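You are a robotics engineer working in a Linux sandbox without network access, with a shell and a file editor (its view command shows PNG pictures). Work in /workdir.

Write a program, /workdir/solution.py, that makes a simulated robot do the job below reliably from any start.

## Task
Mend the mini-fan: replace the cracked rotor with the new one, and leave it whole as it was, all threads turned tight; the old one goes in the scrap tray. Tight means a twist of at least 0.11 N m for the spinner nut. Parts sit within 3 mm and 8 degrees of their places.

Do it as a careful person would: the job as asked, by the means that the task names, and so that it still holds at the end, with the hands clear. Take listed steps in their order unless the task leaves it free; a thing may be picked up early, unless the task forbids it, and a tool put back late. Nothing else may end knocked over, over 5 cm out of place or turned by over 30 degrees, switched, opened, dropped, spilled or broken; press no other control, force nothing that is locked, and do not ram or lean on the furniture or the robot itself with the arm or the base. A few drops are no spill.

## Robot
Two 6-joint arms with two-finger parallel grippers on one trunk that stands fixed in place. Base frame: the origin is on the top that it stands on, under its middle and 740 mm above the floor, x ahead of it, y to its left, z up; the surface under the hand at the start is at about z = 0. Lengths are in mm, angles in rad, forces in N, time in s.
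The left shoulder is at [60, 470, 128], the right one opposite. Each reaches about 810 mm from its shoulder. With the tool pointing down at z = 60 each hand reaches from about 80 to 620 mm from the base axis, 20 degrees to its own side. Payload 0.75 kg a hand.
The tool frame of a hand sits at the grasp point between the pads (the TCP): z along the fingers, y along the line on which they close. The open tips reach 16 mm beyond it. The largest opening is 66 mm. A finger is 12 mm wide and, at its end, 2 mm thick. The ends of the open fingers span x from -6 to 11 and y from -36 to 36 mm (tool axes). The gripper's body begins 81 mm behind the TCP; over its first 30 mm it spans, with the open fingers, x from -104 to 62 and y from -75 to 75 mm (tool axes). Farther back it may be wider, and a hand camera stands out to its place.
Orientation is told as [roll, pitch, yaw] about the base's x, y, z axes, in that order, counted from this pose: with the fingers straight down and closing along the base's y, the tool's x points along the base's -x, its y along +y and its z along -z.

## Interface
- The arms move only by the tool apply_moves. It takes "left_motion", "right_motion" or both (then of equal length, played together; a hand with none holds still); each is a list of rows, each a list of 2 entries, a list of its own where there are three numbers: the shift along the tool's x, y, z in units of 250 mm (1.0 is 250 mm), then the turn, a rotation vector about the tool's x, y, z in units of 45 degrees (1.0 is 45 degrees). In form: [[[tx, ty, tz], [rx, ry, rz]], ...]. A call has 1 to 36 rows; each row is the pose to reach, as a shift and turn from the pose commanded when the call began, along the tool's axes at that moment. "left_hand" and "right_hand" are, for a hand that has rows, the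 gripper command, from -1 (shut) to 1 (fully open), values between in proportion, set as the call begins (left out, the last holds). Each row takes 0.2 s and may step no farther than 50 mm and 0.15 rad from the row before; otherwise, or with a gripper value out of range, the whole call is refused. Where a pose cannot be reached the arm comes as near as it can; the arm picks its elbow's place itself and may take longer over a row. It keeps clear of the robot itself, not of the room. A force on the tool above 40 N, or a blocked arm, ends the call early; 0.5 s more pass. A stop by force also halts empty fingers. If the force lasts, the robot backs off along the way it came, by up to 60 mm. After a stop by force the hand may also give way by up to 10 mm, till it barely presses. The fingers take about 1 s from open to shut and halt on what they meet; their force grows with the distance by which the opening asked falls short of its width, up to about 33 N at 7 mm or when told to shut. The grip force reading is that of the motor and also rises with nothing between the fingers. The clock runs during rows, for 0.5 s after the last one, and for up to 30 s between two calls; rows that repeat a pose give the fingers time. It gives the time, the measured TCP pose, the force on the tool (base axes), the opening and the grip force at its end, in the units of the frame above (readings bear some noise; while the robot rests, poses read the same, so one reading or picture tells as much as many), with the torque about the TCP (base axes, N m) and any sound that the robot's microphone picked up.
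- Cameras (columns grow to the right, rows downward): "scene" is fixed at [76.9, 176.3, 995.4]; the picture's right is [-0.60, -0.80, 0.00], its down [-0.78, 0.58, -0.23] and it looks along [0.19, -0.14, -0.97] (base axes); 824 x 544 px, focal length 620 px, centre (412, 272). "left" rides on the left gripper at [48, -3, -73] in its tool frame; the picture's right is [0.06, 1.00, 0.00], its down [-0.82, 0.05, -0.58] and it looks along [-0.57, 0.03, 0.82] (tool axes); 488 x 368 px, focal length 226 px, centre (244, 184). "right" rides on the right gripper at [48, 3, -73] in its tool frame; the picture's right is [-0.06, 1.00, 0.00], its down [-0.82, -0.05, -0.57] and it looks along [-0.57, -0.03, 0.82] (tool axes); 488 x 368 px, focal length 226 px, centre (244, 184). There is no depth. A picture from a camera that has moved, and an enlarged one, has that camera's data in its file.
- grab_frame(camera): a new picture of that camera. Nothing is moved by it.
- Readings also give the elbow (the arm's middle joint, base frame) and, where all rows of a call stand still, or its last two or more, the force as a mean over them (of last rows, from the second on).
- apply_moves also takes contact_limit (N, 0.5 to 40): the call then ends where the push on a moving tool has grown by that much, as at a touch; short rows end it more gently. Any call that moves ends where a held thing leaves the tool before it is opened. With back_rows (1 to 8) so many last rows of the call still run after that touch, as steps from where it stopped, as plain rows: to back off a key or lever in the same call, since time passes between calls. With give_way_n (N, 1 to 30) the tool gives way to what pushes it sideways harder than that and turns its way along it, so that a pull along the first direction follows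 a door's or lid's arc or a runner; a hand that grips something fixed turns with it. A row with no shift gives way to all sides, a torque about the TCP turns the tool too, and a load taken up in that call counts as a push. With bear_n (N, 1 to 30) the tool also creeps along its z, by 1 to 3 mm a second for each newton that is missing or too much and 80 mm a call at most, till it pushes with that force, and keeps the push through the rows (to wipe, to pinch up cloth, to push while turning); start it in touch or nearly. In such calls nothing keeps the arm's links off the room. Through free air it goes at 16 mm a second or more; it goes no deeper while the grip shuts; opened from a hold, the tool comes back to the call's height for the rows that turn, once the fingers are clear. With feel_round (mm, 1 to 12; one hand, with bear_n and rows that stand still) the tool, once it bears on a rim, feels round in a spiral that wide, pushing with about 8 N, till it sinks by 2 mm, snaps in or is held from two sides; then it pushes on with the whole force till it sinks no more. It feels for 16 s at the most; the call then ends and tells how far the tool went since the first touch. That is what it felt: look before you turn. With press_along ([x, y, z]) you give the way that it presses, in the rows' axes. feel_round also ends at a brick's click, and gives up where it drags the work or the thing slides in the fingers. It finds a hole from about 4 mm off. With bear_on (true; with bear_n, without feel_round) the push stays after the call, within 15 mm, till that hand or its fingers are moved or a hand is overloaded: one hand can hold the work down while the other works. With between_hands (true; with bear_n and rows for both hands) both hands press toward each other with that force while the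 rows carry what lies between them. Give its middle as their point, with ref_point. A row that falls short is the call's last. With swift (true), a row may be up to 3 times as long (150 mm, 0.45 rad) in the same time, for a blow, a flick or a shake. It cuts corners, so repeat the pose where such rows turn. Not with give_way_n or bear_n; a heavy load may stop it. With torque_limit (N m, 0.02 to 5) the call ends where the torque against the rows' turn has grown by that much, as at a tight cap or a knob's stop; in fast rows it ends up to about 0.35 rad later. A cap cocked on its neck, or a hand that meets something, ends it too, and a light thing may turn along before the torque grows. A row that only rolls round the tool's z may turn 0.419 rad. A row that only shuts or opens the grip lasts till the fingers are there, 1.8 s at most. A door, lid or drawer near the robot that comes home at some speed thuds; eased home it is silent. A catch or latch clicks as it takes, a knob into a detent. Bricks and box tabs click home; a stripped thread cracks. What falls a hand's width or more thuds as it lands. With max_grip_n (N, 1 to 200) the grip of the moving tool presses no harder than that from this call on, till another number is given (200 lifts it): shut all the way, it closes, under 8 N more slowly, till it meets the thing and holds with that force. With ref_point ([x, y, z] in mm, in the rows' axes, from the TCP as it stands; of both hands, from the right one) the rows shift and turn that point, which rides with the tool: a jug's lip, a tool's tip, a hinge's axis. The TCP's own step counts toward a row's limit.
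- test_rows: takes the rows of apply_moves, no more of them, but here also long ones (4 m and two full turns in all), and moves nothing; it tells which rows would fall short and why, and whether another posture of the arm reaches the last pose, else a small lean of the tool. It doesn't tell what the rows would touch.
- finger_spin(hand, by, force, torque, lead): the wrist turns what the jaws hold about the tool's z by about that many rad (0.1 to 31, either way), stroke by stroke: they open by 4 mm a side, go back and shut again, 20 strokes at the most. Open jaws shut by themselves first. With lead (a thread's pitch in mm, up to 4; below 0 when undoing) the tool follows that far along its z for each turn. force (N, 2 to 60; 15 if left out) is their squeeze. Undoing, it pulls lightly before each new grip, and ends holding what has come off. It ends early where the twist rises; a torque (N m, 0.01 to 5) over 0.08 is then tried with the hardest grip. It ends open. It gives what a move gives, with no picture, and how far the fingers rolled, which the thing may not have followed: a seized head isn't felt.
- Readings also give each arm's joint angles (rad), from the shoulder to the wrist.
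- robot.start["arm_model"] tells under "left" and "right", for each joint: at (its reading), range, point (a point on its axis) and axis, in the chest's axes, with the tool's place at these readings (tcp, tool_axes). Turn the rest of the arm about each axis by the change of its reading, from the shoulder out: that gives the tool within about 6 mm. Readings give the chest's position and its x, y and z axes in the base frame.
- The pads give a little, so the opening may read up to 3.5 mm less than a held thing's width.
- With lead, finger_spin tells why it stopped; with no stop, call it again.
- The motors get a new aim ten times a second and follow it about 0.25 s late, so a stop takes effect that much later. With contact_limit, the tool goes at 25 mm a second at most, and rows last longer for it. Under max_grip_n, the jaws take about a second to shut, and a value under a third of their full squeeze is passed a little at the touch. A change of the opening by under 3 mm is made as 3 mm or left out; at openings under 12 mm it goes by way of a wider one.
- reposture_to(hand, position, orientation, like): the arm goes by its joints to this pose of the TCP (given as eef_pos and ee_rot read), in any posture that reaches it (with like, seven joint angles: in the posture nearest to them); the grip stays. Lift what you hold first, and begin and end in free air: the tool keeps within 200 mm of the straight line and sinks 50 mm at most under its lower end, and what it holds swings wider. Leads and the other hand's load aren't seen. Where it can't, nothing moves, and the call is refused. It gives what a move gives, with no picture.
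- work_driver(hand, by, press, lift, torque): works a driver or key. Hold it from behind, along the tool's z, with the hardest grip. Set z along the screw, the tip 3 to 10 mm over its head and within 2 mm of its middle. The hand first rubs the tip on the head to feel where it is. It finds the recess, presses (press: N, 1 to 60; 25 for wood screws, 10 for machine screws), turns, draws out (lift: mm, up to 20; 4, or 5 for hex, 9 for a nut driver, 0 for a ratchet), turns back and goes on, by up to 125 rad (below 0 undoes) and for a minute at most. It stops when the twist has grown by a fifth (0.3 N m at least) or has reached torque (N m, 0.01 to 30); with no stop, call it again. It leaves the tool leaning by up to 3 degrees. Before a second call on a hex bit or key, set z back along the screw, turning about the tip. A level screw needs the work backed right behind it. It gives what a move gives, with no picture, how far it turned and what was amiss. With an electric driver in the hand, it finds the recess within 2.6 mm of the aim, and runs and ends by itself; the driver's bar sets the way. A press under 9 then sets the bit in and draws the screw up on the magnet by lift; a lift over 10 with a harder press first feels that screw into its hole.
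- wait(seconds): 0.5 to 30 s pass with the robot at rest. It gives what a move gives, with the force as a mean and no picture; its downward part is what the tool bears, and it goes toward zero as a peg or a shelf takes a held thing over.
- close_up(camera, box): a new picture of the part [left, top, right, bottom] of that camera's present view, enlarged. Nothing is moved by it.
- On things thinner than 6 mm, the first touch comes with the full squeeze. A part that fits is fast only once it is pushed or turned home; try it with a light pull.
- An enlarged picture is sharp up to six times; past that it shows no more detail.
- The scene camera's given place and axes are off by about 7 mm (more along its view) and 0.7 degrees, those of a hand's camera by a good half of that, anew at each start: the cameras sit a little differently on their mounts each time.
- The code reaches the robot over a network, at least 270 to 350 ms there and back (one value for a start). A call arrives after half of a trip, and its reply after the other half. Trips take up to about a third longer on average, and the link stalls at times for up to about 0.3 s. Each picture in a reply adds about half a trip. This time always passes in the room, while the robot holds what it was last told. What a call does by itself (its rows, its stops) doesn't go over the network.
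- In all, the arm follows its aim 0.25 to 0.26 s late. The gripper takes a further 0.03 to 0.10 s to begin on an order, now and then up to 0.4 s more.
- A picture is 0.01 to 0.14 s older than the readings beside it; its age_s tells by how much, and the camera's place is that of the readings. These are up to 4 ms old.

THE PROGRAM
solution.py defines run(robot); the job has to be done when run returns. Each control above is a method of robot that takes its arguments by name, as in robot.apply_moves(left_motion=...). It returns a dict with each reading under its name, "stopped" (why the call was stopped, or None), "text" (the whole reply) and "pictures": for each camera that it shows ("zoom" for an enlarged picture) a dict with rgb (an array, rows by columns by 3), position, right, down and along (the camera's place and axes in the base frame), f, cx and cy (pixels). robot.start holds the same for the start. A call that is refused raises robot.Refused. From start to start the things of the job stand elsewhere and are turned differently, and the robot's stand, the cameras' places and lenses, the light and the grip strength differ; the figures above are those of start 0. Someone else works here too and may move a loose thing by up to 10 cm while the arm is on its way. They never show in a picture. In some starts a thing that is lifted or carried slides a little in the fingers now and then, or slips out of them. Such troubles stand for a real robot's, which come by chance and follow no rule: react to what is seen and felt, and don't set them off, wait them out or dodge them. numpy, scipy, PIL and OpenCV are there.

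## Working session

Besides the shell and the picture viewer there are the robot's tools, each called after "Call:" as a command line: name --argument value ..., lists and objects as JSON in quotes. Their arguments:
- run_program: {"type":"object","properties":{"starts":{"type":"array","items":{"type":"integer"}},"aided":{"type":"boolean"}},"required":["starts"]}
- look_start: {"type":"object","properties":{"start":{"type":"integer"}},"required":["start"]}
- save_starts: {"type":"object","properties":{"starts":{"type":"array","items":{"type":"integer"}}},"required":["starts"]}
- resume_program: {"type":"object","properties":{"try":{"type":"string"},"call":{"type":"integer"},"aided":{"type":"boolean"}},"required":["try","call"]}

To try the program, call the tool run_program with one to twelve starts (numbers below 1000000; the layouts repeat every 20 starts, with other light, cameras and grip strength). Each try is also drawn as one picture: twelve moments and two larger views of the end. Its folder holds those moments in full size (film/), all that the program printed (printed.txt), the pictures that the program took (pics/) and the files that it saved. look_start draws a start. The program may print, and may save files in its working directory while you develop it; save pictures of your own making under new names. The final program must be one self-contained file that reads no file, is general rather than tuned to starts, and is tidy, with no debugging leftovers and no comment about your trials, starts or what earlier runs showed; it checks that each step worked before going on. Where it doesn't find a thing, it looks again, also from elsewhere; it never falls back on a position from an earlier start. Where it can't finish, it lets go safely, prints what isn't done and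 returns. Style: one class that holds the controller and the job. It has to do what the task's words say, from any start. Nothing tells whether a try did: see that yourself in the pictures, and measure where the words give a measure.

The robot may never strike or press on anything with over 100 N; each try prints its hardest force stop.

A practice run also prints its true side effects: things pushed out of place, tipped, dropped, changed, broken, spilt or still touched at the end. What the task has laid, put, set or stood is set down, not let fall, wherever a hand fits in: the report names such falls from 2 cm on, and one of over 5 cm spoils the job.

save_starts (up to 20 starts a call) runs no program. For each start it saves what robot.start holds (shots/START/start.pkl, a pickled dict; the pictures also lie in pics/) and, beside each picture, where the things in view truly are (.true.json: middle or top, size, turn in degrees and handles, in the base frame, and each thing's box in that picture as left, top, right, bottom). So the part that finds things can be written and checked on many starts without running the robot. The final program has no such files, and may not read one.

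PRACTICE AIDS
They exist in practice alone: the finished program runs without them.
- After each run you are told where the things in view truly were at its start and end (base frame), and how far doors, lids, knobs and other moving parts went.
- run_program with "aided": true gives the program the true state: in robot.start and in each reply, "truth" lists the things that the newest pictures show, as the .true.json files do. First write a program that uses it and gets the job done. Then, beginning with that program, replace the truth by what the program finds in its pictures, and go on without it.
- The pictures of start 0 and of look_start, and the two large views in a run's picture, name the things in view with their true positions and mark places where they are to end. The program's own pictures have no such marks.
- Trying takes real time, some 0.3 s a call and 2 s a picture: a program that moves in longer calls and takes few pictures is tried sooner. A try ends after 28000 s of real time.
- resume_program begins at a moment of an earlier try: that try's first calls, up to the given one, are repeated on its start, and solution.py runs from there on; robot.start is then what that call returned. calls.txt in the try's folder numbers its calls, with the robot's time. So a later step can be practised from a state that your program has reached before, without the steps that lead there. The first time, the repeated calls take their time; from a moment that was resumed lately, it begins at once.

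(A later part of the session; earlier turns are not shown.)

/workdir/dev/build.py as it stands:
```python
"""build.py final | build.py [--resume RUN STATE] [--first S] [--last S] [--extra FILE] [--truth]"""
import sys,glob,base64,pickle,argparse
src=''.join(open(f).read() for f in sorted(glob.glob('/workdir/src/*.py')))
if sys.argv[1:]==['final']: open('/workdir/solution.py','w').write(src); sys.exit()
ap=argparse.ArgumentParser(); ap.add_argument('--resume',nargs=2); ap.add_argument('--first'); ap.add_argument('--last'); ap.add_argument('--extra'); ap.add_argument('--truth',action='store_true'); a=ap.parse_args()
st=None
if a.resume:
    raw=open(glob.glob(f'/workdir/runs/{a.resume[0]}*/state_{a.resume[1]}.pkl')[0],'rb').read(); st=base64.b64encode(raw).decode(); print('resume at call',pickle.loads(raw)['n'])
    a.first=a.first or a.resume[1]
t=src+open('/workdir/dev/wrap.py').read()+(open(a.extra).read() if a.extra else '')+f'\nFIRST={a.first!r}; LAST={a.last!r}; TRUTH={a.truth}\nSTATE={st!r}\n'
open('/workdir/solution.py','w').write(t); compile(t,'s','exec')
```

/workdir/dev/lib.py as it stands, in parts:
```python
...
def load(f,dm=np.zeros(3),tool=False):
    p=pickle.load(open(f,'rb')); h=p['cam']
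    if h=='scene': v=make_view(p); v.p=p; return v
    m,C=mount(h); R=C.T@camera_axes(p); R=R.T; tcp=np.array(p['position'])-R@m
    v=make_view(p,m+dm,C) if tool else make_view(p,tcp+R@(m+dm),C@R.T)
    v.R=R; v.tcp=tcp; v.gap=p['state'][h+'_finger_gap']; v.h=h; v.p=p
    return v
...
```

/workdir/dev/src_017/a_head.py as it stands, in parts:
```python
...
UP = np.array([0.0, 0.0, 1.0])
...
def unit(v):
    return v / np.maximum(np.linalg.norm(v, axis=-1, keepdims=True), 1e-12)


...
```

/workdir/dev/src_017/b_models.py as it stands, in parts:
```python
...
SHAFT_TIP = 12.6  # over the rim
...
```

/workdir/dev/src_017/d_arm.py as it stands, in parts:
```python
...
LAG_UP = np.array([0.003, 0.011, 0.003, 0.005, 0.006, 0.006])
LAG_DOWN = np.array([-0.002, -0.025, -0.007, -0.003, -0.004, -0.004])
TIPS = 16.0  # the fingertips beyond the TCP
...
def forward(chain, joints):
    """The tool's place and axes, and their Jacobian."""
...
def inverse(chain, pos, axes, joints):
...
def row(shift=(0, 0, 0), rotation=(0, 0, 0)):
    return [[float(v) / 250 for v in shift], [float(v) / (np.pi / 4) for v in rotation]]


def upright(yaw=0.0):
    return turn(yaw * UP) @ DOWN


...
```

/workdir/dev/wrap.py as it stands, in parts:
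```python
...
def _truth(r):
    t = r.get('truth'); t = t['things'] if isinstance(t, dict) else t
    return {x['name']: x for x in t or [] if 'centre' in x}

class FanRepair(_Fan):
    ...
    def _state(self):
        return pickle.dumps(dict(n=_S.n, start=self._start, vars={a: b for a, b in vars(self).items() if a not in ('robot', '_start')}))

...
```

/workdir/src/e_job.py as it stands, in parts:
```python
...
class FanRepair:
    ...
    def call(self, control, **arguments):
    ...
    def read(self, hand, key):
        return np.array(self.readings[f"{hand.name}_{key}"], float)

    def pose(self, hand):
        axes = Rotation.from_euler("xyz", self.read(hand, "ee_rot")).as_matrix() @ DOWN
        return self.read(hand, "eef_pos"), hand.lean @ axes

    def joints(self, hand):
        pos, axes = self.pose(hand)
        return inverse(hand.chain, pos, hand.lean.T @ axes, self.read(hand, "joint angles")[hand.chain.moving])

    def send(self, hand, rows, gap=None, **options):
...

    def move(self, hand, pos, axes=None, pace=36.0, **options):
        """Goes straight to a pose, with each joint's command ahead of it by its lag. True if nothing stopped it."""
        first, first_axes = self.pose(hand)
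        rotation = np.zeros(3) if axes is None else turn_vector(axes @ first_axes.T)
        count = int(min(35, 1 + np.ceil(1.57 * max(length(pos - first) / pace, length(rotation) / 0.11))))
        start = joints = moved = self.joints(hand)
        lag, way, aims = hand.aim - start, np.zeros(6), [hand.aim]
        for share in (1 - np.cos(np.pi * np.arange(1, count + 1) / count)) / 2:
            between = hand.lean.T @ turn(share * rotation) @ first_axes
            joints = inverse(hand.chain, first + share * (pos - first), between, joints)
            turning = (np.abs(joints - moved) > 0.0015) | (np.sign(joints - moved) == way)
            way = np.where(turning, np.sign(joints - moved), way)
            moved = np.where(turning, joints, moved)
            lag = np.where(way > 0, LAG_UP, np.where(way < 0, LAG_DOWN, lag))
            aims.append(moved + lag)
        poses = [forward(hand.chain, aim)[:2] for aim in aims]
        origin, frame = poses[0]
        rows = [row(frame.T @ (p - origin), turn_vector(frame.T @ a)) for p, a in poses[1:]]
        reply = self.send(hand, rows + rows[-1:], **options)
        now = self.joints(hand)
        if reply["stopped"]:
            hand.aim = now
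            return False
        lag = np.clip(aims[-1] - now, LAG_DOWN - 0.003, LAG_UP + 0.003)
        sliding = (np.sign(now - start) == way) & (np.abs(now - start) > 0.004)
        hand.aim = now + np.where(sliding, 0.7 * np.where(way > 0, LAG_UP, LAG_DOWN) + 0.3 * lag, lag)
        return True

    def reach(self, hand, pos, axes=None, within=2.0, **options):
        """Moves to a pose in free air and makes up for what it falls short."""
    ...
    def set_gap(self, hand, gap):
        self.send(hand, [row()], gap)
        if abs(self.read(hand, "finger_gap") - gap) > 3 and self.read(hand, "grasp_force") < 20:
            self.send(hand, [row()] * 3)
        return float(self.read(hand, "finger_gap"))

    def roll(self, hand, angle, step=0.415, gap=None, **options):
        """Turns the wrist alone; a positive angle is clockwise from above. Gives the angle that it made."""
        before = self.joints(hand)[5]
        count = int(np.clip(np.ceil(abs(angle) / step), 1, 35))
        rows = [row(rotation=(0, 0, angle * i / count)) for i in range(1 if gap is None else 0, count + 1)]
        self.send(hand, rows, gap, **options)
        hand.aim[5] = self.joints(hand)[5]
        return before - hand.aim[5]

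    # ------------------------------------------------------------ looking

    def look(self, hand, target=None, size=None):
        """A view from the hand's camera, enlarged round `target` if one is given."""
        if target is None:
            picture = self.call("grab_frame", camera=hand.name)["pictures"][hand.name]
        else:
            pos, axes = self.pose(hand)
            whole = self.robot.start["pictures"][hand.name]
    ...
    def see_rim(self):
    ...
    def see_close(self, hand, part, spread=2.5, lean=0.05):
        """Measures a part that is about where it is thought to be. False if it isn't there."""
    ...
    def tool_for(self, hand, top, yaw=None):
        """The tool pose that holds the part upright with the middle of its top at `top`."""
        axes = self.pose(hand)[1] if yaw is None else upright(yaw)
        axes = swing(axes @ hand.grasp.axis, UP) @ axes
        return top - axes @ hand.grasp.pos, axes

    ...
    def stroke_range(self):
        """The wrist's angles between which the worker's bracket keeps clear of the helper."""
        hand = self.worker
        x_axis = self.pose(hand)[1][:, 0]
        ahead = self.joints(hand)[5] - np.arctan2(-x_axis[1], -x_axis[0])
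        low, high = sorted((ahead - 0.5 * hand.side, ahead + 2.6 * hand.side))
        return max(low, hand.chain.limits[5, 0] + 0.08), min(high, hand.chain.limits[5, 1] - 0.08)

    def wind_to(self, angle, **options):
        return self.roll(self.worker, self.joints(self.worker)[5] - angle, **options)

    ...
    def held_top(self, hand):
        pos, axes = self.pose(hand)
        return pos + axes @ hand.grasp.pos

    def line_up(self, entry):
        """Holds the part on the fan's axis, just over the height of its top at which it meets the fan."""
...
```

```bash
cd /workdir; sed -E 's/truth .*(nut\[[^ ]*) .*(mini-fan[^ ]*)/\1 \2/' runs/020_start0/printed.txt | cut -c1-250
```

```text
range 0.4143355553408795 2.97433
269 l roll<extra p=[355.9  92.  123.1] q6=1.00 F=[-3.8  3.9 -1.9] Mz=0.01 gap=28.9 {'torque_limit': 0.3}  
     nut[355,90,113]y-152t1 mini-fan[354,89,57]y-90t0
      M [-0.13, -0.03, 0.01] helper M [0.13, -0.09, 0.06] [370.4, -5.1, 94.5] None
271 l roll<extra p=[356.1  91.9 123.1] q6=1.10 F=[-1.1 -1.5  0.9] Mz=-0.02 gap=28.9 {'torque_limit': 0.3}  
     nut[356,90,113]y-146t1 mini-fan[354,89,57]y-90t0
      M [0.09, 0.09, -0.02] helper M [0.12, -0.07, 0.04] [370.4, -5.2, 94.5] None
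273 l roll<extra p=[356.2  91.5 123. ] q6=1.30 F=[-1.5 -1.8  2.8] Mz=0.0 gap=28.9 {'torque_limit': 0.3}  
     nut[356,90,113]y-134t1 mini-fan[354,89,57]y-90t0
      M [0.13, 0.06, 0.0] helper M [0.06, -0.03, 0.05] [370.4, -5.2, 94.4] None
275 l roll<extra p=[356.   91.1 123. ] q6=1.11 F=[-0.8 -0.2  1. ] Mz=-0.01 gap=28.9 {'torque_limit': 0.3}  
     nut[356,89,113]y-145t1 mini-fan[354,89,57]y-90t0
      M [-0.01, 0.09, -0.01] helper M [0.14, -0.04, 0.01] [370.4, -5.3, 94.3] None
277 l roll<extra p=[355.8  91.  122.9] q6=0.91 F=[-1.8  0.9  0.1] Mz=-0.02 gap=28.9 {'torque_limit': 0.3}  
     nut[355,89,113]y-157t0 mini-fan[354,89,57]y-90t0
      M [-0.03, 0.07, -0.02] helper M [0.12, -0.07, 0.01] [370.4, -5.3, 94.2] None
279 l roll<extra p=[355.8  91.  122.8] q6=0.71 F=[-1.1 -1.8  1.5] Mz=0.01 gap=28.9 {'torque_limit': 0.3}  
     nut[355,89,113]y-168t0 mini-fan[354,89,57]y-90t0
      M [0.06, 0.04, 0.01] helper M [0.14, -0.06, 0.01] [370.4, -5.4, 94.2] None
281 l roll<extra p=[356.   91.1 122.7] q6=0.51 F=[ 0.8 -2.8  1.8] Mz=0.02 gap=28.9 {'torque_limit': 0.3}  
     nut[356,89,113]y-180t0 mini-fan[354,89,57]y-90t0
      M [0.08, 0.02, 0.02] helper M [0.12, -0.06, 0.06] [370.5, -5.4, 94.8] None
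283 l roll<extra p=[355.9  91.2 122.6] q6=0.69 F=[-2.4  0.4  0.6] Mz=-0.04 gap=28.9 {'torque_limit': 0.3}  
     nut[355,89,113]y-169t0 mini-fan[354,89,57]y-90t0
      M [-0.03, -0.06, -0.04] helper M [-0.16, -0.08, -0.02] [370.4, -5.6, 95.0] None
285 l roll<extra p=[356.2  91.1 122.6] q6=0.90 F=[-1.5  0.9  0. ] Mz=0.01 gap=28.9 {'torque_limit': 0.3}  
     nut[356,89,113]y-157t1 mini-fan[354,89,57]y-90t0
      M [-0.09, -0.06, 0.01] helper M [0.11, -0.03, -0.02] [370.5, -4.9, 96.7] None
287 l roll<extra p=[356.1  91.2 122.6] q6=1.10 F=[-2.5  0.8  2.8] Mz=-0.03 gap=28.9 {'torque_limit': 0.3}  
     nut[356,90,113]y-146t0 mini-fan[354,89,57]y-90t0
      M [-0.04, -0.03, -0.03] helper M [0.24, 0.06, -0.07] [370.5, -4.8, 97.6] None
289 l roll<extra p=[356.2  91.1 122.6] q6=1.30 F=[ 0.3 -3.   3.6] Mz=-0.03 gap=28.9 {'torque_limit': 0.3}  
     nut[356,90,113]y-134t0 mini-fan[355,89,57]y-90t0
      M [0.09, 0.14, -0.03] helper M [0.21, 0.12, 0.02] [370.5, -4.8, 98.0] None
291 l roll<extra p=[356.   91.3 122.4] q6=1.59 F=[-0.3 -2.4  2.5] Mz=-0.02 gap=28.9 {'torque_limit': 0.3}  
     nut[355,90,112]y-117t1 mini-fan[355,89,57]y-90t1
      M [0.12, 0.1, -0.02] helper M [0.13, 0.05, 0.13] [370.8, -5.5, 97.5] None
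calls 292 t 489.9
```

```bash
cd /workdir && python3 - <<'E'
import pickle,numpy as np
np.set_printoptions(precision=3,suppress=True,linewidth=200)
for run,sel in (('018',(188,206,207,208,209,237,238,239,240,241,242,243,263,265,266)),('019',range(999)),('020',range(999))):
    D=pickle.load(open(f'runs/{run}_start0/dbg.pkl','rb'))
    for n,c,k,r in D['log']:
        if n in sel and 't' in r: print(run,n,r['t'],np.array(r['left_joint angles'])[[0,1,3,4,5,6]],r['left_eef_pos'],'|',np.array(r['right_joint angles'])[[0,1,3,4,5,6]],r['right_eef_pos'],r['right_ft_force'])
    if run=='018':
        for n,c,k,r in D['log']:
            if n in(207,266): print(n,r['stopped'][:30]); print(np.array([np.r_[np.array(a)*250,np.array(b)*np.pi/4] for a,b in k['left_motion']]))
E
```

```text
018 188 342.1 [1.435 0.621 1.241 0.003 1.318 1.426] [127.6, -28.2, 51.6] | [ 0.759  0.452  1.733  1.421  0.677 -1.897] [370.7, -4.2, 94.3] [0.7, 0.9, 0.7]
018 206 368.8 [ 0.909  0.466  1.204 -0.01   1.497  0.902] [357.0, 91.3, 140.0] | [ 0.759  0.45   1.735  1.422  0.677 -1.899] [370.6, -4.5, 94.3] [-0.6, -1.4, 0.5]
018 207 374.1 [ 0.908  0.492  1.318 -0.009  1.358  0.901] [357.2, 92.2, 93.6] | [ 0.759  0.45   1.735  1.419  0.677 -1.899] [370.9, -4.9, 94.0] [-2.1, -4.6, 2.4]
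018 208 375.3 [ 0.908  0.492  1.304 -0.009  1.379  0.901] [356.9, 93.1, 97.6] | [ 0.759  0.45   1.735  1.419  0.677 -1.899] [370.9, -4.9, 94.1] [-0.9, -2.2, 1.8]
018 209 376.7 [ 0.908  0.492  1.241 -0.009  1.457  0.901] [357.6, 92.5, 116.1] | [ 0.759  0.45   1.735  1.419  0.677 -1.899] [370.9, -4.9, 94.2] [-0.5, -1.9, 0.4]
018 237 412.6 [ 0.908  0.468  1.248 -0.01   1.447  0.908] [358.1, 92.3, 126.1] | [ 0.757  0.45   1.737  1.422  0.679 -1.901] [370.9, -5.2, 94.3] [0.6, -0.9, -0.5]
018 238 414.8 [ 0.908  0.469  1.248 -0.01   1.443  0.908] [358.4, 91.9, 124.8] | [ 0.757  0.45   1.737  1.419  0.679 -1.901] [370.8, -5.8, 94.1] [-2.1, -4.5, 5.5]
018 239 433.7 [ 0.909  0.476  1.311 -0.017  1.358  0.918] [359.7, 91.3, 102.9] | [ 0.757  0.45   1.738  1.422  0.677 -1.909] [371.1, -5.8, 93.9] [-1.1, -2.9, 2.9]
018 240 435.7 [ 0.909  0.476  1.311 -0.017  1.358  0.918] [359.5, 91.1, 103.0] | [ 0.757  0.449  1.738  1.422  0.679 -1.909] [371.1, -5.8, 94.2] [-0.7, -2.1, 3.3]
018 241 437.1 [ 0.915  0.476  1.269 -0.012  1.426  0.922] [354.7, 91.1, 115.3] | [ 0.757  0.449  1.738  1.422  0.679 -1.909] [371.1, -5.8, 94.3] [-0.7, -1.3, 1.5]
018 242 438.5 [ 0.916  0.485  1.244 -0.014  1.449  0.916] [355.5, 89.7, 119.0] | [ 0.757  0.449  1.738  1.422  0.679 -1.909] [371.1, -5.8, 94.4] [-0.8, -0.8, 1.7]
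018 243 439.9 [ 0.911  0.485  1.229 -0.014  1.463  0.909] [357.8, 90.2, 123.1] | [ 0.757  0.449  1.738  1.422  0.679 -1.909] [371.1, -5.8, 94.4] [-0.2, 0.1, 0.0]
018 263 465.6 [ 0.913  0.471  1.222 -0.017  1.468  0.902] [358.6, 89.7, 132.8] | [ 0.756  0.449  1.738  1.424  0.679 -1.908] [371.3, -6.0, 94.5] [0.2, -0.7, 1.1]
018 265 467.6 [ 0.913  0.469  1.244 -0.01   1.45   0.904] [356.4, 90.8, 126.1] | [ 0.756  0.449  1.738  1.424  0.679 -1.908] [371.3, -6.0, 94.5] [0.0, -0.6, 1.1]
018 266 470.2 [ 0.913  0.475  1.257 -0.012  1.433  0.906] [356.6, 90.2, 119.9] | [ 0.756  0.449  1.738  1.421  0.679 -1.906] [371.4, -6.3, 93.9] [-1.8, -4.4, 3.9]
207 stopped in row 20 (left hand):
[[ 0.     0.     0.     0.     0.     0.   ]
 [-0.056 -0.077  0.716  0.001 -0.     0.   ]
 [-0.06  -0.09   1.756  0.001 -0.001  0.   ]
 [-0.249 -0.483 21.451 -0.028  0.022  0.   ]
 [-0.214 -0.457 23.644 -0.028  0.022  0.   ]
 [-0.171 -0.426 26.24  -0.028  0.022  0.   ]
 [-0.124 -0.39  29.189 -0.028  0.022  0.   ]
 [-0.071 -0.351 32.438 -0.028  0.022  0.   ]
 [-0.014 -0.31  35.926 -0.028  0.022  0.   ]
 [ 0.046 -0.266 39.587 -0.028  0.022  0.   ]
 [ 0.107 -0.221 43.354 -0.028  0.022  0.001]
 [ 0.169 -0.176 47.156 -0.028  0.022  0.001]
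 [ 0.23  -0.132 50.922 -0.028  0.022  0.001]
 [ 0.29  -0.089 54.583 -0.028  0.022  0.001]
 [ 0.347 -0.048 58.07  -0.028  0.022  0.001]
 [ 0.4   -0.01  61.318 -0.028  0.022  0.001]
 [ 0.448  0.025 64.267 -0.028  0.022  0.001]
 [ 0.49   0.055 66.862 -0.028  0.022  0.001]
 [ 0.526  0.08  69.054 -0.028  0.022  0.001]
 [ 0.554  0.101 70.803 -0.028  0.022  0.001]
 [ 0.575  0.115 72.076 -0.028  0.022  0.001]
 [ 0.588  0.125 72.85  -0.028  0.022  0.001]
 [ 0.592  0.127 73.109 -0.028  0.022  0.001]
 [ 0.592  0.127 73.109 -0.028  0.022  0.001]]
266 stopped in row 6 (left hand): 
[[-0.48  -0.609 -0.001  0.003 -0.002 -0.   ]
 [ 0.    -0.033  2.215  0.001 -0.001  0.   ]
 [ 0.258  0.003 23.07  -0.029  0.023  0.   ]
 [-1.049  1.079 26.098 -0.034  0.016  0.002]
 [-1.103  1.17  29.131 -0.034  0.015  0.002]
 [-1.15   1.247 31.702 -0.035  0.015 -0.007]
 [-1.181  1.298 33.421 -0.035  0.015 -0.007]
 [-1.191  1.317 34.024 -0.035  0.014 -0.007]
 [-1.191  1.317 34.024 -0.035  0.014 -0.007]]
019 269 473.2 [ 0.923  0.471  1.248 -0.007  1.389  2.916] [358.0, 78.2, 124.3] | [ 0.761  0.443  1.735  1.436  0.681 -1.92 ] [370.0, -2.9, 99.6] [-0.5, -2.2, 1.1]
020 269 472.1 [ 0.915  0.478  1.239 -0.019  1.461  0.998] [355.9, 92.0, 123.1] | [ 0.757  0.449  1.738  1.424  0.681 -1.911] [370.4, -5.1, 94.5] [-0.1, -1.1, 0.2]
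020 271 473.5 [ 0.915  0.478  1.239 -0.017  1.461  1.101] [356.1, 91.9, 123.1] | [ 0.757  0.449  1.738  1.424  0.681 -1.911] [370.4, -5.2, 94.5] [-0.2, 3.3, -1.5]
020 273 475.1 [ 0.915  0.478  1.239 -0.017  1.459  1.299] [356.2, 91.5, 123.0] | [ 0.757  0.449  1.738  1.424  0.681 -1.911] [370.4, -5.2, 94.4] [1.1, 3.5, -2.7]
020 275 476.7 [ 0.915  0.478  1.241 -0.016  1.457  1.112] [356.0, 91.1, 123.0] | [ 0.757  0.449  1.738  1.424  0.681 -1.911] [370.4, -5.3, 94.3] [-0.7, -0.8, 0.0]
020 277 478.3 [ 0.915  0.48   1.241 -0.016  1.457  0.911] [355.8, 91.0, 122.9] | [ 0.757  0.449  1.738  1.424  0.681 -1.911] [370.4, -5.3, 94.2] [-0.9, -0.5, -0.1]
020 279 480.0 [ 0.915  0.48   1.241 -0.016  1.457  0.709] [355.8, 91.0, 122.8] | [ 0.757  0.449  1.738  1.424  0.681 -1.911] [370.4, -5.4, 94.2] [-0.2, 0.1, -0.6]
020 281 481.6 [ 0.915  0.48   1.241 -0.017  1.457  0.51 ] [356.0, 91.1, 122.7] | [ 0.757  0.449  1.738  1.426  0.681 -1.909] [370.5, -5.4, 94.8] [-0.3, -1.7, 0.3]
020 283 483.2 [ 0.915  0.48   1.241 -0.016  1.457  0.695] [355.9, 91.2, 122.6] | [ 0.757  0.449  1.74   1.426  0.681 -1.909] [370.4, -5.6, 95.0] [-0.6, 0.3, 2.1]
020 285 484.8 [ 0.915  0.48   1.241 -0.016  1.457  0.897] [356.2, 91.1, 122.6] | [ 0.757  0.447  1.738  1.431  0.681 -1.909] [370.5, -4.9, 96.7] [-2.0, -2.0, 4.6]
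020 287 486.5 [ 0.915  0.48   1.241 -0.016  1.457  1.098] [356.1, 91.2, 122.6] | [ 0.757  0.445  1.738  1.431  0.682 -1.904] [370.5, -4.8, 97.6] [-2.6, -1.7, 3.9]
020 289 488.1 [ 0.915  0.48   1.241 -0.016  1.457  1.3  ] [356.2, 91.1, 122.6] | [ 0.757  0.443  1.737  1.428  0.682 -1.902] [370.5, -4.8, 98.0] [-2.2, -3.9, 5.8]
020 291 489.9 [ 0.915  0.48   1.241 -0.016  1.456  1.595] [356.0, 91.3, 122.4] | [ 0.756  0.445  1.737  1.422  0.682 -1.904] [370.8, -5.5, 97.5] [0.0, -0.3, 1.5]
```

```bash
cd /workdir && python3 - <<'E'
import cv2,numpy as np
ims=[cv2.imread(f'runs/{r}_start0/film.png')[600:1000,690:1230] for r in ('018','019','020')]
cv2.imwrite('/tmp/v.png',cv2.resize(np.hstack(ims),None,fx=1.2,fy=1.2))
E
grep truth runs/020_start0/printed.txt | tail -2 | cut -c1-200; python3 - <<'E'
import pickle
D=pickle.load(open('/workdir/runs/020_start0/dbg.pkl','rb'))
for n,c,k,r in D['log']:
    if c=='close_up': print(n,[(t['size'],t['foot_top_z']) for t in r['truth'] if t['name']=='mini-fan'])
E
```

```text
     truth new[354,86,76]y172t0 collar[354,89,92]y-91t0 nut[356,90,113]y-134t0 guard[113,259,21]y-90t0 cra[127,-32,12]y-93t0 mini-fan[355,89,57]y-90t0
     truth new[354,87,76]y173t1 collar[355,90,92]y-91t1 nut[355,90,112]y-117t1 guard[113,259,21]y-90t0 cra[127,-32,12]y-93t0 mini-fan[355,89,57]y-90t1
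270 [([183.0, 154.0, 98.0], [8.0, 106.0])]
272 [([183.0, 154.0, 98.0], [8.0, 106.0])]
274 [([183.0, 154.0, 98.0], [8.0, 106.0])]
276 [([183.0, 154.0, 98.0], [8.0, 106.0])]
278 [([183.0, 154.0, 98.0], [8.0, 106.0])]
280 [([183.0, 154.0, 98.0], [8.0, 106.0])]
282 [([183.0, 154.0, 98.0], [8.0, 106.0])]
284 [([183.0, 154.0, 98.0], [8.0, 106.0])]
286 [([183.0, 154.0, 98.0], [8.0, 106.0])]
288 [([183.0, 154.0, 98.0], [8.0, 106.0])]
290 [([183.0, 154.0, 98.0], [8.0, 106.0])]
292 [([183.0, 154.0, 98.0], [7.0, 107.0])]
```

View /tmp/v.png

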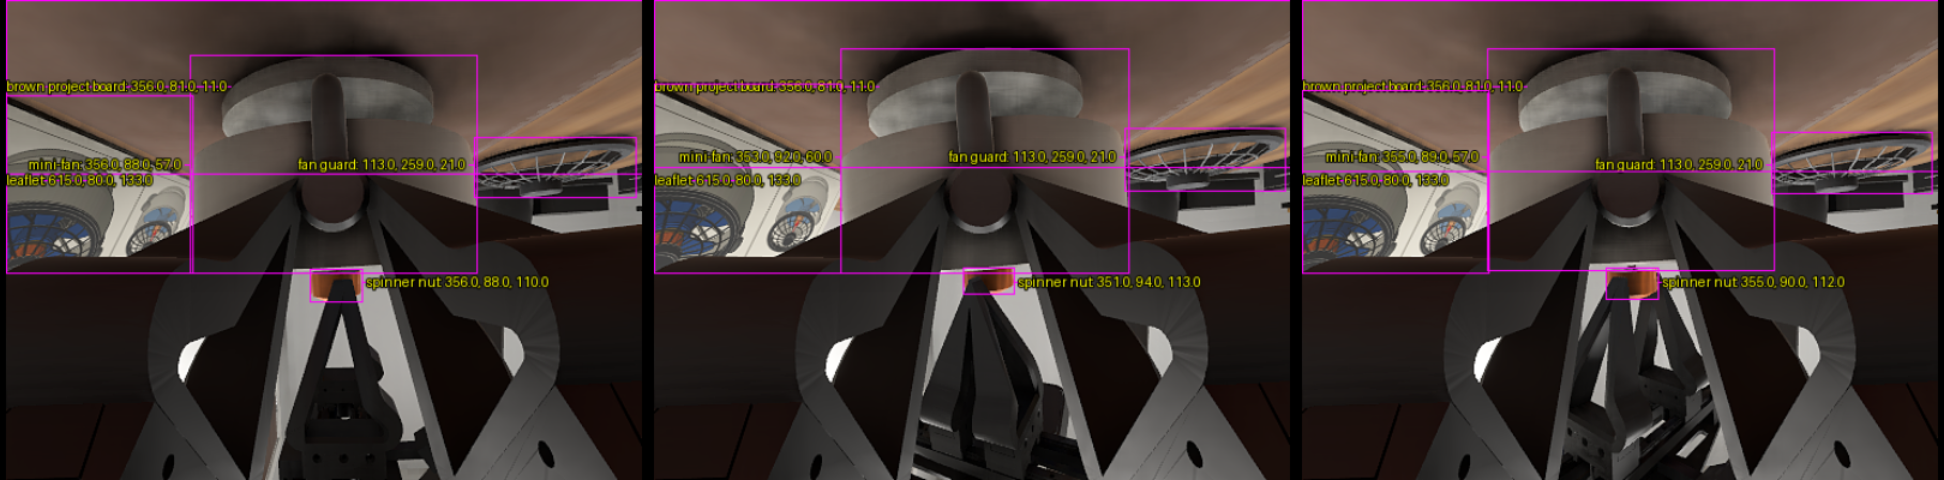

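```bash
cd /workdir && cat > dev/x4.py <<'E'

def extra(job):
    hand, nut = job.worker, job.nut
    def tr():
        r = job.call('grab_frame', camera='right'); T = _truth(r); r = job.readings
        print('      t', r['t'], 'helper F', r['right_ft_force'], r['right_eef_pos'], r['right_finger_gap'], r['right_grasp_force'], r['left_grasp_force'], r.get('heard'))
    tr()
    for a in range(3):
        job.call('wait', seconds=6); tr()
    job.send(hand, [row()]); tr()
    for a in range(3):
        job.call('wait', seconds=6); tr()
E
python3 dev/build.py --resume 018 x1 --first none --extra dev/x4.py --truth
```

```text
resume at call 268
```

Call:
resume_program --try "018_start0" --call 268 --aided true

```text
start 0: the program ran to its end; ended at 516 s after 15 calls; force stops 0; side effects: fan body is still touched; fan nut is still touched; picture: runs/021_start0/film.png
truly, at the start (base frame, mm): new rotor middle [308.0, 278.0, 20.0], turned 173.0 degrees; brass collar middle [355.0, 90.0, 92.0], turned -90.0 degrees; spinner nut middle [355.0, 90.0, 104.0], turned -90.0 degrees; fan guard middle [355.0, 90.0, 110.0], turned -90.0 degrees; cracked rotor middle [358.0, 90.0, 76.0], turned -90.0 degrees; scrap tray top [355.0, -175.0, 12.0], turned -90.0 degrees; mini-fan middle [355.0, 90.0, 57.0], turned -90.0 degrees; scrap tray middle [355.0, -175.0, 22.0], turned -90.0 degrees; brown project board middle [355.0, 80.0, 11.0], turned -90.0 degrees; leaflet middle [615.0, 80.0, 133.0], turned -90.0 degrees
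truly, at the end (base frame, mm): new rotor middle [354.0, 86.0, 76.0], turned 172.0 degrees; brass collar middle [355.0, 89.0, 92.0], turned -91.0 degrees; spinner nut middle [355.0, 89.0, 112.0], turned -156.0 degrees; fan guard middle [113.0, 259.0, 21.0], turned -90.0 degrees; cracked rotor middle [127.0, -32.0, 12.0], turned -93.0 degrees; scrap tray top [356.0, -174.0, 12.0], turned -90.0 degrees; mini-fan middle [355.0, 89.0, 57.0], turned -90.0 degrees; brown project board middle [356.0, 81.0, 11.0], turned -90.0 degrees; scrap tray middle [356.0, -174.0, 22.0], turned -90.0 degrees; leaflet middle [615.0, 80.0, 133.0], turned -90.0 degrees
85,76]y172t0 collar[356,88,92]y-91t0 nut[356,88,110]y-156t0 guard[113,259,21]y-90t0 cra[127,-32,12]y-93t0 mini-fan[356,88,57]y-90t0
      t 470.2 helper F [-1.8, -4.4, 3.9] [371.4, -6.3, 93.9] 21.5 32.9 33.2 None
270 l extra p=[355.6  91.6 122.3] q6=0.91 F=[-4.   2.1 -1.4] Mz=0.01 gap=28.9 {'seconds': 6}  
     truth new[354,86,76]y172t0 collar[354,89,92]y-91t0 nut[355,90,112]y-156t1 guard[113,259,21]y-90t0 cra[127,-32,12]y-93t0 mini-fan[355,90,57]y-90t0
      t 478.2 helper F [0.2, 1.7, 1.1] [370.2, -5.3, 94.4] 21.5 33.0 32.9 None
272 l extra p=[355.7  91.4 122.3] q6=0.90 F=[-2.6  1.2 -0.6] Mz=0.01 gap=28.9 {'seconds': 6}  
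     truth new[354,86,76]y172t0 collar[355,89,92]y-91t0 nut[355,89,112]y-156t1 guard[113,259,21]y-90t0 cra[127,-32,12]y-93t0 mini-fan[355,89,57]y-90t0
      t 485.4 helper F [-0.1, 0.6, -1.3] [370.3, -5.4, 94.4] 21.5 32.8 33.1 None
274 l extra p=[355.8  91.3 122.2] q6=0.90 F=[-2.   0.1  0.3] Mz=0.02 gap=28.9 {'seconds': 6}  
     truth new[354,86,76]y172t0 collar[355,89,92]y-91t0 nut[355,89,112]y-156t1 guard[113,259,21]y-90t0 cra[127,-32,12]y-93t0 mini-fan[355,89,57]y-90t0
      t 492.6 helper F [0.8, 1.9, 0.1] [370.4, -5.4, 94.4] 21.5 33.4 33.1 None
276 l extra p=[355.8  91.3 122.2] q6=0.90 F=[-2.3  1.8 -0.1] Mz=-0.02 gap=28.9   
     truth new[354,86,76]y172t0 collar[355,89,92]y-91t0 nut[355,89,112]y-156t1 guard[113,259,21]y-90t0 cra[127,-32,12]y-93t0 mini-fan[355,89,57]y-90t0
      t 494.0 helper F [0.0, 1.0, -0.3] [370.4, -5.5, 94.4] 21.5 32.8 32.7 None
278 l extra p=[355.9  91.3 121.9] q6=0.90 F=[-2.1  0.5  0.7] Mz=-0.03 gap=28.9 {'seconds': 6}  
     truth new[354,86,76]y172t0 collar[355,89,92]y-91t0 nut[355,89,112]y-156t1 guard[113,259,21]y-90t0 cra[127,-32,12]y-93t0 mini-fan[355,89,57]y-90t0
      t 501.2 helper F [-0.5, 0.6, 0.2] [370.5, -5.5, 94.4] 21.5 33.0 33.6 None
280 l extra p=[355.9  91.2 121.6] q6=0.90 F=[-2.4 -0.5  0.2] Mz=0.02 gap=28.9 {'seconds': 6}  
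     truth new[354,86,76]y172t0 collar[355,89,92]y-91t0 nut[355,89,112]y-156t1 guard[113,259,21]y-90t0 cra[127,-32,12]y-93t0 mini-fan[355,89,57]y-90t0
      t 508.4 helper F [0.0, 0.9, -0.1] [370.5, -5.6, 94.4] 21.5 33.4 32.7 None
282 l extra p=[356.   91.2 121.4] q6=0.90 F=[-1.8  0.3  0.1] Mz=0.02 gap=28.9 {'seconds': 6}  
     truth new[354,86,76]y172t0 collar[355,89,92]y-91t0 nut[355,89,112]y-156t1 guard[113,259,21]y-90t0 cra[127,-32,12]y-93t0 mini-fan[355,89,57]y-90t0
      t 515.6 helper F [0.6, 0.8, -0.2] [370.6, -5.6, 94.4] 21.5 33.7 33.4 None
calls 283 t 515.6
```

```bash
cd /workdir; sed -E 's/truth .*(nut\[[^ ]*) .*(mini-fan[^ ]*)/\1 \2/' runs/021_start0/printed.txt | cut -c1-250
```

```text
     nut[356,88,110]y-156t0 mini-fan[356,88,57]y-90t0
      t 470.2 helper F [-1.8, -4.4, 3.9] [371.4, -6.3, 93.9] 21.5 32.9 33.2 None
270 l extra p=[355.6  91.6 122.3] q6=0.91 F=[-4.   2.1 -1.4] Mz=0.01 gap=28.9 {'seconds': 6}  
     nut[355,90,112]y-156t1 mini-fan[355,90,57]y-90t0
      t 478.2 helper F [0.2, 1.7, 1.1] [370.2, -5.3, 94.4] 21.5 33.0 32.9 None
272 l extra p=[355.7  91.4 122.3] q6=0.90 F=[-2.6  1.2 -0.6] Mz=0.01 gap=28.9 {'seconds': 6}  
     nut[355,89,112]y-156t1 mini-fan[355,89,57]y-90t0
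      t 485.4 helper F [-0.1, 0.6, -1.3] [370.3, -5.4, 94.4] 21.5 32.8 33.1 None
274 l extra p=[355.8  91.3 122.2] q6=0.90 F=[-2.   0.1  0.3] Mz=0.02 gap=28.9 {'seconds': 6}  
     nut[355,89,112]y-156t1 mini-fan[355,89,57]y-90t0
      t 492.6 helper F [0.8, 1.9, 0.1] [370.4, -5.4, 94.4] 21.5 33.4 33.1 None
276 l extra p=[355.8  91.3 122.2] q6=0.90 F=[-2.3  1.8 -0.1] Mz=-0.02 gap=28.9   
     nut[355,89,112]y-156t1 mini-fan[355,89,57]y-90t0
      t 494.0 helper F [0.0, 1.0, -0.3] [370.4, -5.5, 94.4] 21.5 32.8 32.7 None
278 l extra p=[355.9  91.3 121.9] q6=0.90 F=[-2.1  0.5  0.7] Mz=-0.03 gap=28.9 {'seconds': 6}  
     nut[355,89,112]y-156t1 mini-fan[355,89,57]y-90t0
      t 501.2 helper F [-0.5, 0.6, 0.2] [370.5, -5.5, 94.4] 21.5 33.0 33.6 None
280 l extra p=[355.9  91.2 121.6] q6=0.90 F=[-2.4 -0.5  0.2] Mz=0.02 gap=28.9 {'seconds': 6}  
     nut[355,89,112]y-156t1 mini-fan[355,89,57]y-90t0
      t 508.4 helper F [0.0, 0.9, -0.1] [370.5, -5.6, 94.4] 21.5 33.4 32.7 None
282 l extra p=[356.   91.2 121.4] q6=0.90 F=[-1.8  0.3  0.1] Mz=0.02 gap=28.9 {'seconds': 6}  
     nut[355,89,112]y-156t1 mini-fan[355,89,57]y-90t0
      t 515.6 helper F [0.6, 0.8, -0.2] [370.6, -5.6, 94.4] 21.5 33.7 33.4 None
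calls 283 t 515.6
```

```bash
cd /workdir
python3 - <<'E'
p='src/e_job.py'; s=open(p).read()
def rep(a,b):
    global s
    assert s.count(a)==1,(s.count(a),a)
    s=s.replace(a,b)
def cut(a,b,new):
    global s
    i=s.index(a); j=s.index(b,i); s=s[:i]+new+s[j:]
rep('''    def move(self, hand, pos, axes=None, pace=36.0, **options):
        """Goes straight to a pose, with each joint's command ahead of it by its lag. True if nothing stopped it."""
''','''    def move(self, hand, pos, axes=None, pace=36.0, pressing=False, **options):
        """Goes straight to a pose, with each joint's command ahead of it by its lag. True if nothing stopped it.

        When `pressing`, the pose lies beyond what the tool will touch, and the soft arm bears on that.
        """
''')
rep("lag, way, aims = hand.aim - start, np.zeros(6), [hand.aim]","lag, way, aims = np.clip(hand.aim - start, 1.5 * LAG_DOWN, 1.5 * LAG_UP), np.zeros(6), [hand.aim]")
rep('''        if reply["stopped"]:
            hand.aim = now
            return False
        lag = np.clip(aims[-1] - now, LAG_DOWN - 0.003, LAG_UP + 0.003)
        sliding = (np.sign(now - start) == way) & (np.abs(now - start) > 0.004)
        hand.aim = now + np.where(sliding, 0.7 * np.where(way > 0, LAG_UP, LAG_DOWN) + 0.3 * lag, lag)
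        return True
''','''        if reply["stopped"] and "contact_limit" in options:
            (end, end_axes), along = poses[-1], unit(pos - first)
            hand.aim = inverse(hand.chain, end + along * (along @ (self.pose(hand)[0] - end)), end_axes, now)
        elif reply["stopped"]:
            hand.aim = now
        elif pressing:
            hand.aim = aims[-1]
        else:
            lag = np.clip(aims[-1] - now, LAG_DOWN - 0.003, LAG_UP + 0.003)
            sliding = (np.sign(now - start) == way) & (np.abs(now - start) > 0.004)
            hand.aim = now + np.where(sliding, 0.7 * np.where(way > 0, LAG_UP, LAG_DOWN) + 0.3 * lag, lag)
        return not reply["stopped"]
''')
cut("    def roll(self","    # ------------------------------------------------------------ looking",'''    def roll(self, hand, angle, step=0.415, sink=0.0, gap=None, **options):
        """Turns the wrist, clockwise from above if the angle is positive. Gives the angle that it made."""
        before = self.joints(hand)[5]
        count = int(np.clip(np.ceil(abs(angle) / step), 1, 35))
        rows = [row((0, 0, sink), (0, 0, angle * (i + 1) / count)) for i in range(count)]
        self.send(hand, rows if gap is None else [row()] + rows, gap, **options)
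        pos, axes, _ = forward(hand.chain, hand.aim)
        hand.aim = inverse(hand.chain, pos + sink * axes[:, 2], axes, hand.aim)
        hand.aim[5] = self.joints(hand)[5]
        return before - hand.aim[5]

''')
open(p,'w').write(s)
E
cat > dev/x5.py <<'E'

def extra(job):
    hand, nut = job.worker, job.nut
    low, high = job.stroke_range(); print('range', low, high)
    def height(tag):
        job.see_rim(); nut.pos, nut.axis = job.fan.pos + (job.h) * UP, UP
        ok = job.see_close(hand, nut, 2.5, 0.03); job.h = nut.pos[2] - job.fan.pos[2]
        print(tag, ok, 'nut over rim', nut.pos - job.fan.pos, np.degrees(nut.axis[:2]), 'helper', job.readings['right_eef_pos'])
    job.h = 22.6
    def stroke(press=0, **o):
        hand.held = None
        job.wind_to(high, gap=nut.width + 8, sink=-job.pressed)
        hand.held = nut; job.pressed = press
        return job.wind_to(low, gap=0, sink=press, **o)
    job.move(hand, job.pose(hand)[0] + 14 * UP, pace=6)
    job.line_up(SHAFT_TIP + nut.height)
    job.move(hand, *job.tool_for(hand, job.fan.pos + (22.6 - 4) * UP), pace=4, pressing=True)
    print('top', job.held_top(hand) - job.fan.pos)
    job.wind_to(high, step=0.3)
    print('top', job.held_top(hand) - job.fan.pos)
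    turned = job.wind_to(low, step=0.3); job.pressed = 4
    height(f'turned {turned:.2f}')
    for k in range(2): turned += stroke(4)
    height(f'turned {turned:.2f}')
    hand.held = None; job.wind_to(0.9, gap=42, sink=-4); job.pressed = 0; nut.place = 'fan'
    job.reach(hand, nut.pos + (TIPS - 15) * UP, upright(), within=1.5, pace=5)
    job.move(hand, job.pose(hand)[0]); 
    height('regripped')
    for k in range(15):
        a = stroke(torque_limit=0.12); turned += a
        if job.readings['stopped']: break
        if k % 4 == 3: height(f'turned {turned:.2f}')
    height(f'turned {turned:.2f}')
    open('state_x2.pkl', 'wb').write(job._state())
    def still():
        r = job.send(hand, [row()] * 4); print('      still q6', r['left_joint angles'][6], 'M', r['left_moment'], 'helper M', r['right_moment'], r.get('heard'))
    still()
    if job.joints(hand)[5] < low + 1.3:
        hand.held = None; job.wind_to(high, gap=nut.width + 8); job.set_gap(hand, 0); hand.held = nut; still()
    for k in range(20):
        job.roll(hand, 0.05, step=0.05); r = job.readings; print('      q6', r['left_joint angles'][6], 'M', r['left_moment'], 'helper M', r['right_moment'], r['right_eef_pos'], r.get('heard'))
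        if k % 4 == 3: job.look(hand)
        if r.get('heard') or abs(r['left_moment'][2]) > 0.8: break
E
python3 dev/build.py --resume 018 x1 --first none --extra dev/x5.py --truth
```

```text
resume at call 268
```

Call:
resume_program --try "018_start0" --call 268 --aided true

```text
start 0: the program ran to its end; ended at 485 s after 9 calls; force stops 0; side effects: fan body is still touched; fan nut is still touched; picture: runs/022_start0/film.png
truly, at the start (base frame, mm): new rotor middle [308.0, 278.0, 20.0], turned 173.0 degrees; brass collar middle [355.0, 90.0, 92.0], turned -90.0 degrees; spinner nut middle [355.0, 90.0, 104.0], turned -90.0 degrees; fan guard middle [355.0, 90.0, 110.0], turned -90.0 degrees; cracked rotor middle [358.0, 90.0, 76.0], turned -90.0 degrees; scrap tray top [355.0, -175.0, 12.0], turned -90.0 degrees; mini-fan middle [355.0, 90.0, 57.0], turned -90.0 degrees; scrap tray middle [355.0, -175.0, 22.0], turned -90.0 degrees; brown project board middle [355.0, 80.0, 11.0], turned -90.0 degrees; leaflet middle [615.0, 80.0, 133.0], turned -90.0 degrees
truly, at the end (base frame, mm): new rotor middle [348.0, 91.0, 81.0], turned 174.0 degrees; brass collar middle [348.0, 95.0, 97.0], turned -89.0 degrees; spinner nut middle [347.0, 96.0, 115.0], turned -160.0 degrees; fan guard middle [113.0, 259.0, 21.0], turned -90.0 degrees; cracked rotor middle [127.0, -32.0, 12.0], turned -93.0 degrees; scrap tray top [356.0, -174.0, 12.0], turned -90.0 degrees; mini-fan middle [351.0, 93.0, 62.0], turned -88.0 degrees; brown project board middle [356.0, 81.0, 11.0], turned -90.0 degrees; scrap tray middle [356.0, -174.0, 22.0], turned -90.0 degrees; leaflet middle [615.0, 80.0, 133.0], turned -90.0 degrees
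range 0.4143355553408795 2.97433
269 l move<extra p=[357.   92.7 132.6] e=[ 0.4  2.5 -1.3] q6=0.90 F=[-0.3 -0.8 -2.7] Mz=0.03 gap=28.9   
270 l move<reach<travel p=[358.9  90.2 137.7] e=[ 2.3 -0.   1.8] q6=0.92 F=[ 4.2 -6.1  0.2] Mz=-0.02 gap=28.9   
     truth new[353,86,76]y172t0 collar[354,89,92]y-91t0 nut[358,88,128]y-155t0 guard[113,259,21]y-90t0 cra[127,-32,12]y-93t0 mini-fan[354,90,57]y-90t0
     fit#271 NUT s=0.90/75 pos=[359.7  89.8 131.4] d=[ 0.  -0.5 -0.2] ax=[-0.5  0. ] tool=[-1.   0.   6.1] lean=[0.5 0.3]
     truth new[353,86,76]y172t0 collar[354,89,92]y-91t0 nut[358,88,128]y-155t0 guard[113,259,21]y-90t0 cra[127,-32,12]y-93t0 mini-fan[354,90,57]y-90t0
     fit#272 RIM s=0.99/150 pos=[355.6  91.2  91.7] d=[-1.8  0.9  0.4] ax=[ 0.1 -0.1] tool=[ 3.   1.3 45.9] lean=[-0.1  0.2]
273 l move<line_up<extra p=[356.2  91.4 132. ] e=[ 1.3 -0.2  1.5] q6=0.92 F=[ 3.9 -5.1  1.2] Mz=0.01 gap=28.9   
     truth new[353,86,76]y172t0 collar[354,89,92]y-91t0 nut[356,90,122]y-155t0 guard[113,259,21]y-90t0 cra[127,-32,12]y-93t0 mini-fan[354,90,57]y-90t0
     fit#274 RIM s=0.99/150 pos=[355.8  91.4  91.6] d=[ 0.1  0.3 -0.1] ax=[0. 0.] tool=[ 0.1 -0.2 40.3] lean=[0.3 0.4]
275 l move<line_up<extra p=[355.3  92.3 128.1] e=[ 0.2  0.4 -0.4] q6=0.92 F=[ 3.7 -5.7  0.8] Mz=-0.01 gap=28.9   
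276 l move<extra p=[355.2  91.1 119.7] e=[ 0.1 -0.8  3.2] q6=0.92 F=[-1.4  0.6 10.1] Mz=0.0 gap=28.9   
top [ 0.1 -0.8 21.8]
277 l roll<wind_to<extra p=[355.3  79.3 124.3] q6=2.97 F=[ 0.9 -0.9  1.8] Mz=0.0 gap=0.0  stopped in row 7 (left hand): the held thing left the tool; the commanded pose is now the measured one 
Traceback (most recent call last):
  File "solution.py", line 1069, in _dev
    if 'extra' in globals(): extra(job)
                             ~~~~~^^^^^
  File "solution.py", line 1095, in extra
    job.wind_to(high, step=0.3)
    ~~~~~~~~~~~^^^^^^^^^^^^^^^^
  File "solution.py", line 857, in wind_to
    return self.roll(self.worker, self.joints(self.worker)[5] - angle, **options)
           ~~~~~~~~~^^^^^^^^^^^^^^^^^^^^^^^^^^^^^^^^^^^^^^^^^^^^^^^^^^^^^^^^^^^^^
  File "solution.py", line 521, in roll
    self.send(hand, rows if gap is None else [row()] + rows, gap, **options)
    ~~~~~~~~~^^^^^^^^^^^^^^^^^^^^^^^^^^^^^^^^^^^^^^^^^^^^^^^^^^^^^^^^^^^^^^^
  File "solution.py", line 441, in send
    raise RuntimeError(f"the {part.name} left the fingers")
RuntimeError: the nut left the fingers
calls 277 t 484.4
```

```bash
cd /workdir; sed -E 's/truth .*(nut\[[^ ]*) .*(mini-fan[^ ]*)/\1 \2/' $(ls -d runs/* | tail -1)/printed.txt | grep -v 'fit#' | cut -c1-220
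```

```text
range 0.4143355553408795 2.97433
269 l move<extra p=[357.   92.7 132.6] e=[ 0.4  2.5 -1.3] q6=0.90 F=[-0.3 -0.8 -2.7] Mz=0.03 gap=28.9   
270 l move<reach<travel p=[358.9  90.2 137.7] e=[ 2.3 -0.   1.8] q6=0.92 F=[ 4.2 -6.1  0.2] Mz=-0.02 gap=28.9   
     nut[358,88,128]y-155t0 mini-fan[354,90,57]y-90t0
     nut[358,88,128]y-155t0 mini-fan[354,90,57]y-90t0
273 l move<line_up<extra p=[356.2  91.4 132. ] e=[ 1.3 -0.2  1.5] q6=0.92 F=[ 3.9 -5.1  1.2] Mz=0.01 gap=28.9   
     nut[356,90,122]y-155t0 mini-fan[354,90,57]y-90t0
275 l move<line_up<extra p=[355.3  92.3 128.1] e=[ 0.2  0.4 -0.4] q6=0.92 F=[ 3.7 -5.7  0.8] Mz=-0.01 gap=28.9   
276 l move<extra p=[355.2  91.1 119.7] e=[ 0.1 -0.8  3.2] q6=0.92 F=[-1.4  0.6 10.1] Mz=0.0 gap=28.9   
top [ 0.1 -0.8 21.8]
277 l roll<wind_to<extra p=[355.3  79.3 124.3] q6=2.97 F=[ 0.9 -0.9  1.8] Mz=0.0 gap=0.0  stopped in row 7 (left hand): the held thing left the tool; the commanded pose is now the measured one 
Traceback (most recent call last):
  File "solution.py", line 1069, in _dev
    if 'extra' in globals(): extra(job)
                             ~~~~~^^^^^
  File "solution.py", line 1095, in extra
    job.wind_to(high, step=0.3)
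    ~~~~~~~~~~~^^^^^^^^^^^^^^^^
  File "solution.py", line 857, in wind_to
    return self.roll(self.worker, self.joints(self.worker)[5] - angle, **options)
           ~~~~~~~~~^^^^^^^^^^^^^^^^^^^^^^^^^^^^^^^^^^^^^^^^^^^^^^^^^^^^^^^^^^^^^
  File "solution.py", line 521, in roll
    self.send(hand, rows if gap is None else [row()] + rows, gap, **options)
    ~~~~~~~~~^^^^^^^^^^^^^^^^^^^^^^^^^^^^^^^^^^^^^^^^^^^^^^^^^^^^^^^^^^^^^^^
  File "solution.py", line 441, in send
    raise RuntimeError(f"the {part.name} left the fingers")
RuntimeError: the nut left the fingers
calls 277 t 484.4
```

```bash
cd /workdir && python3 - <<'E'
s=open('dev/x5.py').read()
s=s.replace('''    job.wind_to(high, step=0.3)
    print('top', job.held_top(hand) - job.fan.pos)
    turned = job.wind_to(low, step=0.3); job.pressed = 4
''','''    open('state_x5.pkl', 'wb').write(job._state())
    turned = 0
    for a in (0.1, 0.15, 0.2):
        turned += job.roll(hand, a, step=0.1, torque_limit=0.25); job.look(hand)
    job.pressed = 4
''').replace("for k in range(2): turned += stroke(4)","for k in range(3): turned += stroke(4, torque_limit=0.25); job.look(hand)")
open('dev/x5.py','w').write(s)
E
python3 dev/build.py --resume 018 x1 --first none --extra dev/x5.py --truth
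cat > dev/p.sh <<'E'
#!/bin/bash
# p.sh [run] : printed log without fits
d=$(ls -d /workdir/runs/${1:-}* | tail -1); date; echo $d
sed -E 's/truth .*(nut\[[^ ]*) .*(mini-fan[^ ]*)/\1 \2/' $d/printed.txt | grep -v 'fit#' | sed -E 's/the force on the tool changed by as much as was asked.*//; s/ \((left|right) hand\)//' | cut -c1-${2:-200}
E
chmod +x dev/p.sh
```

```text
resume at call 268
```

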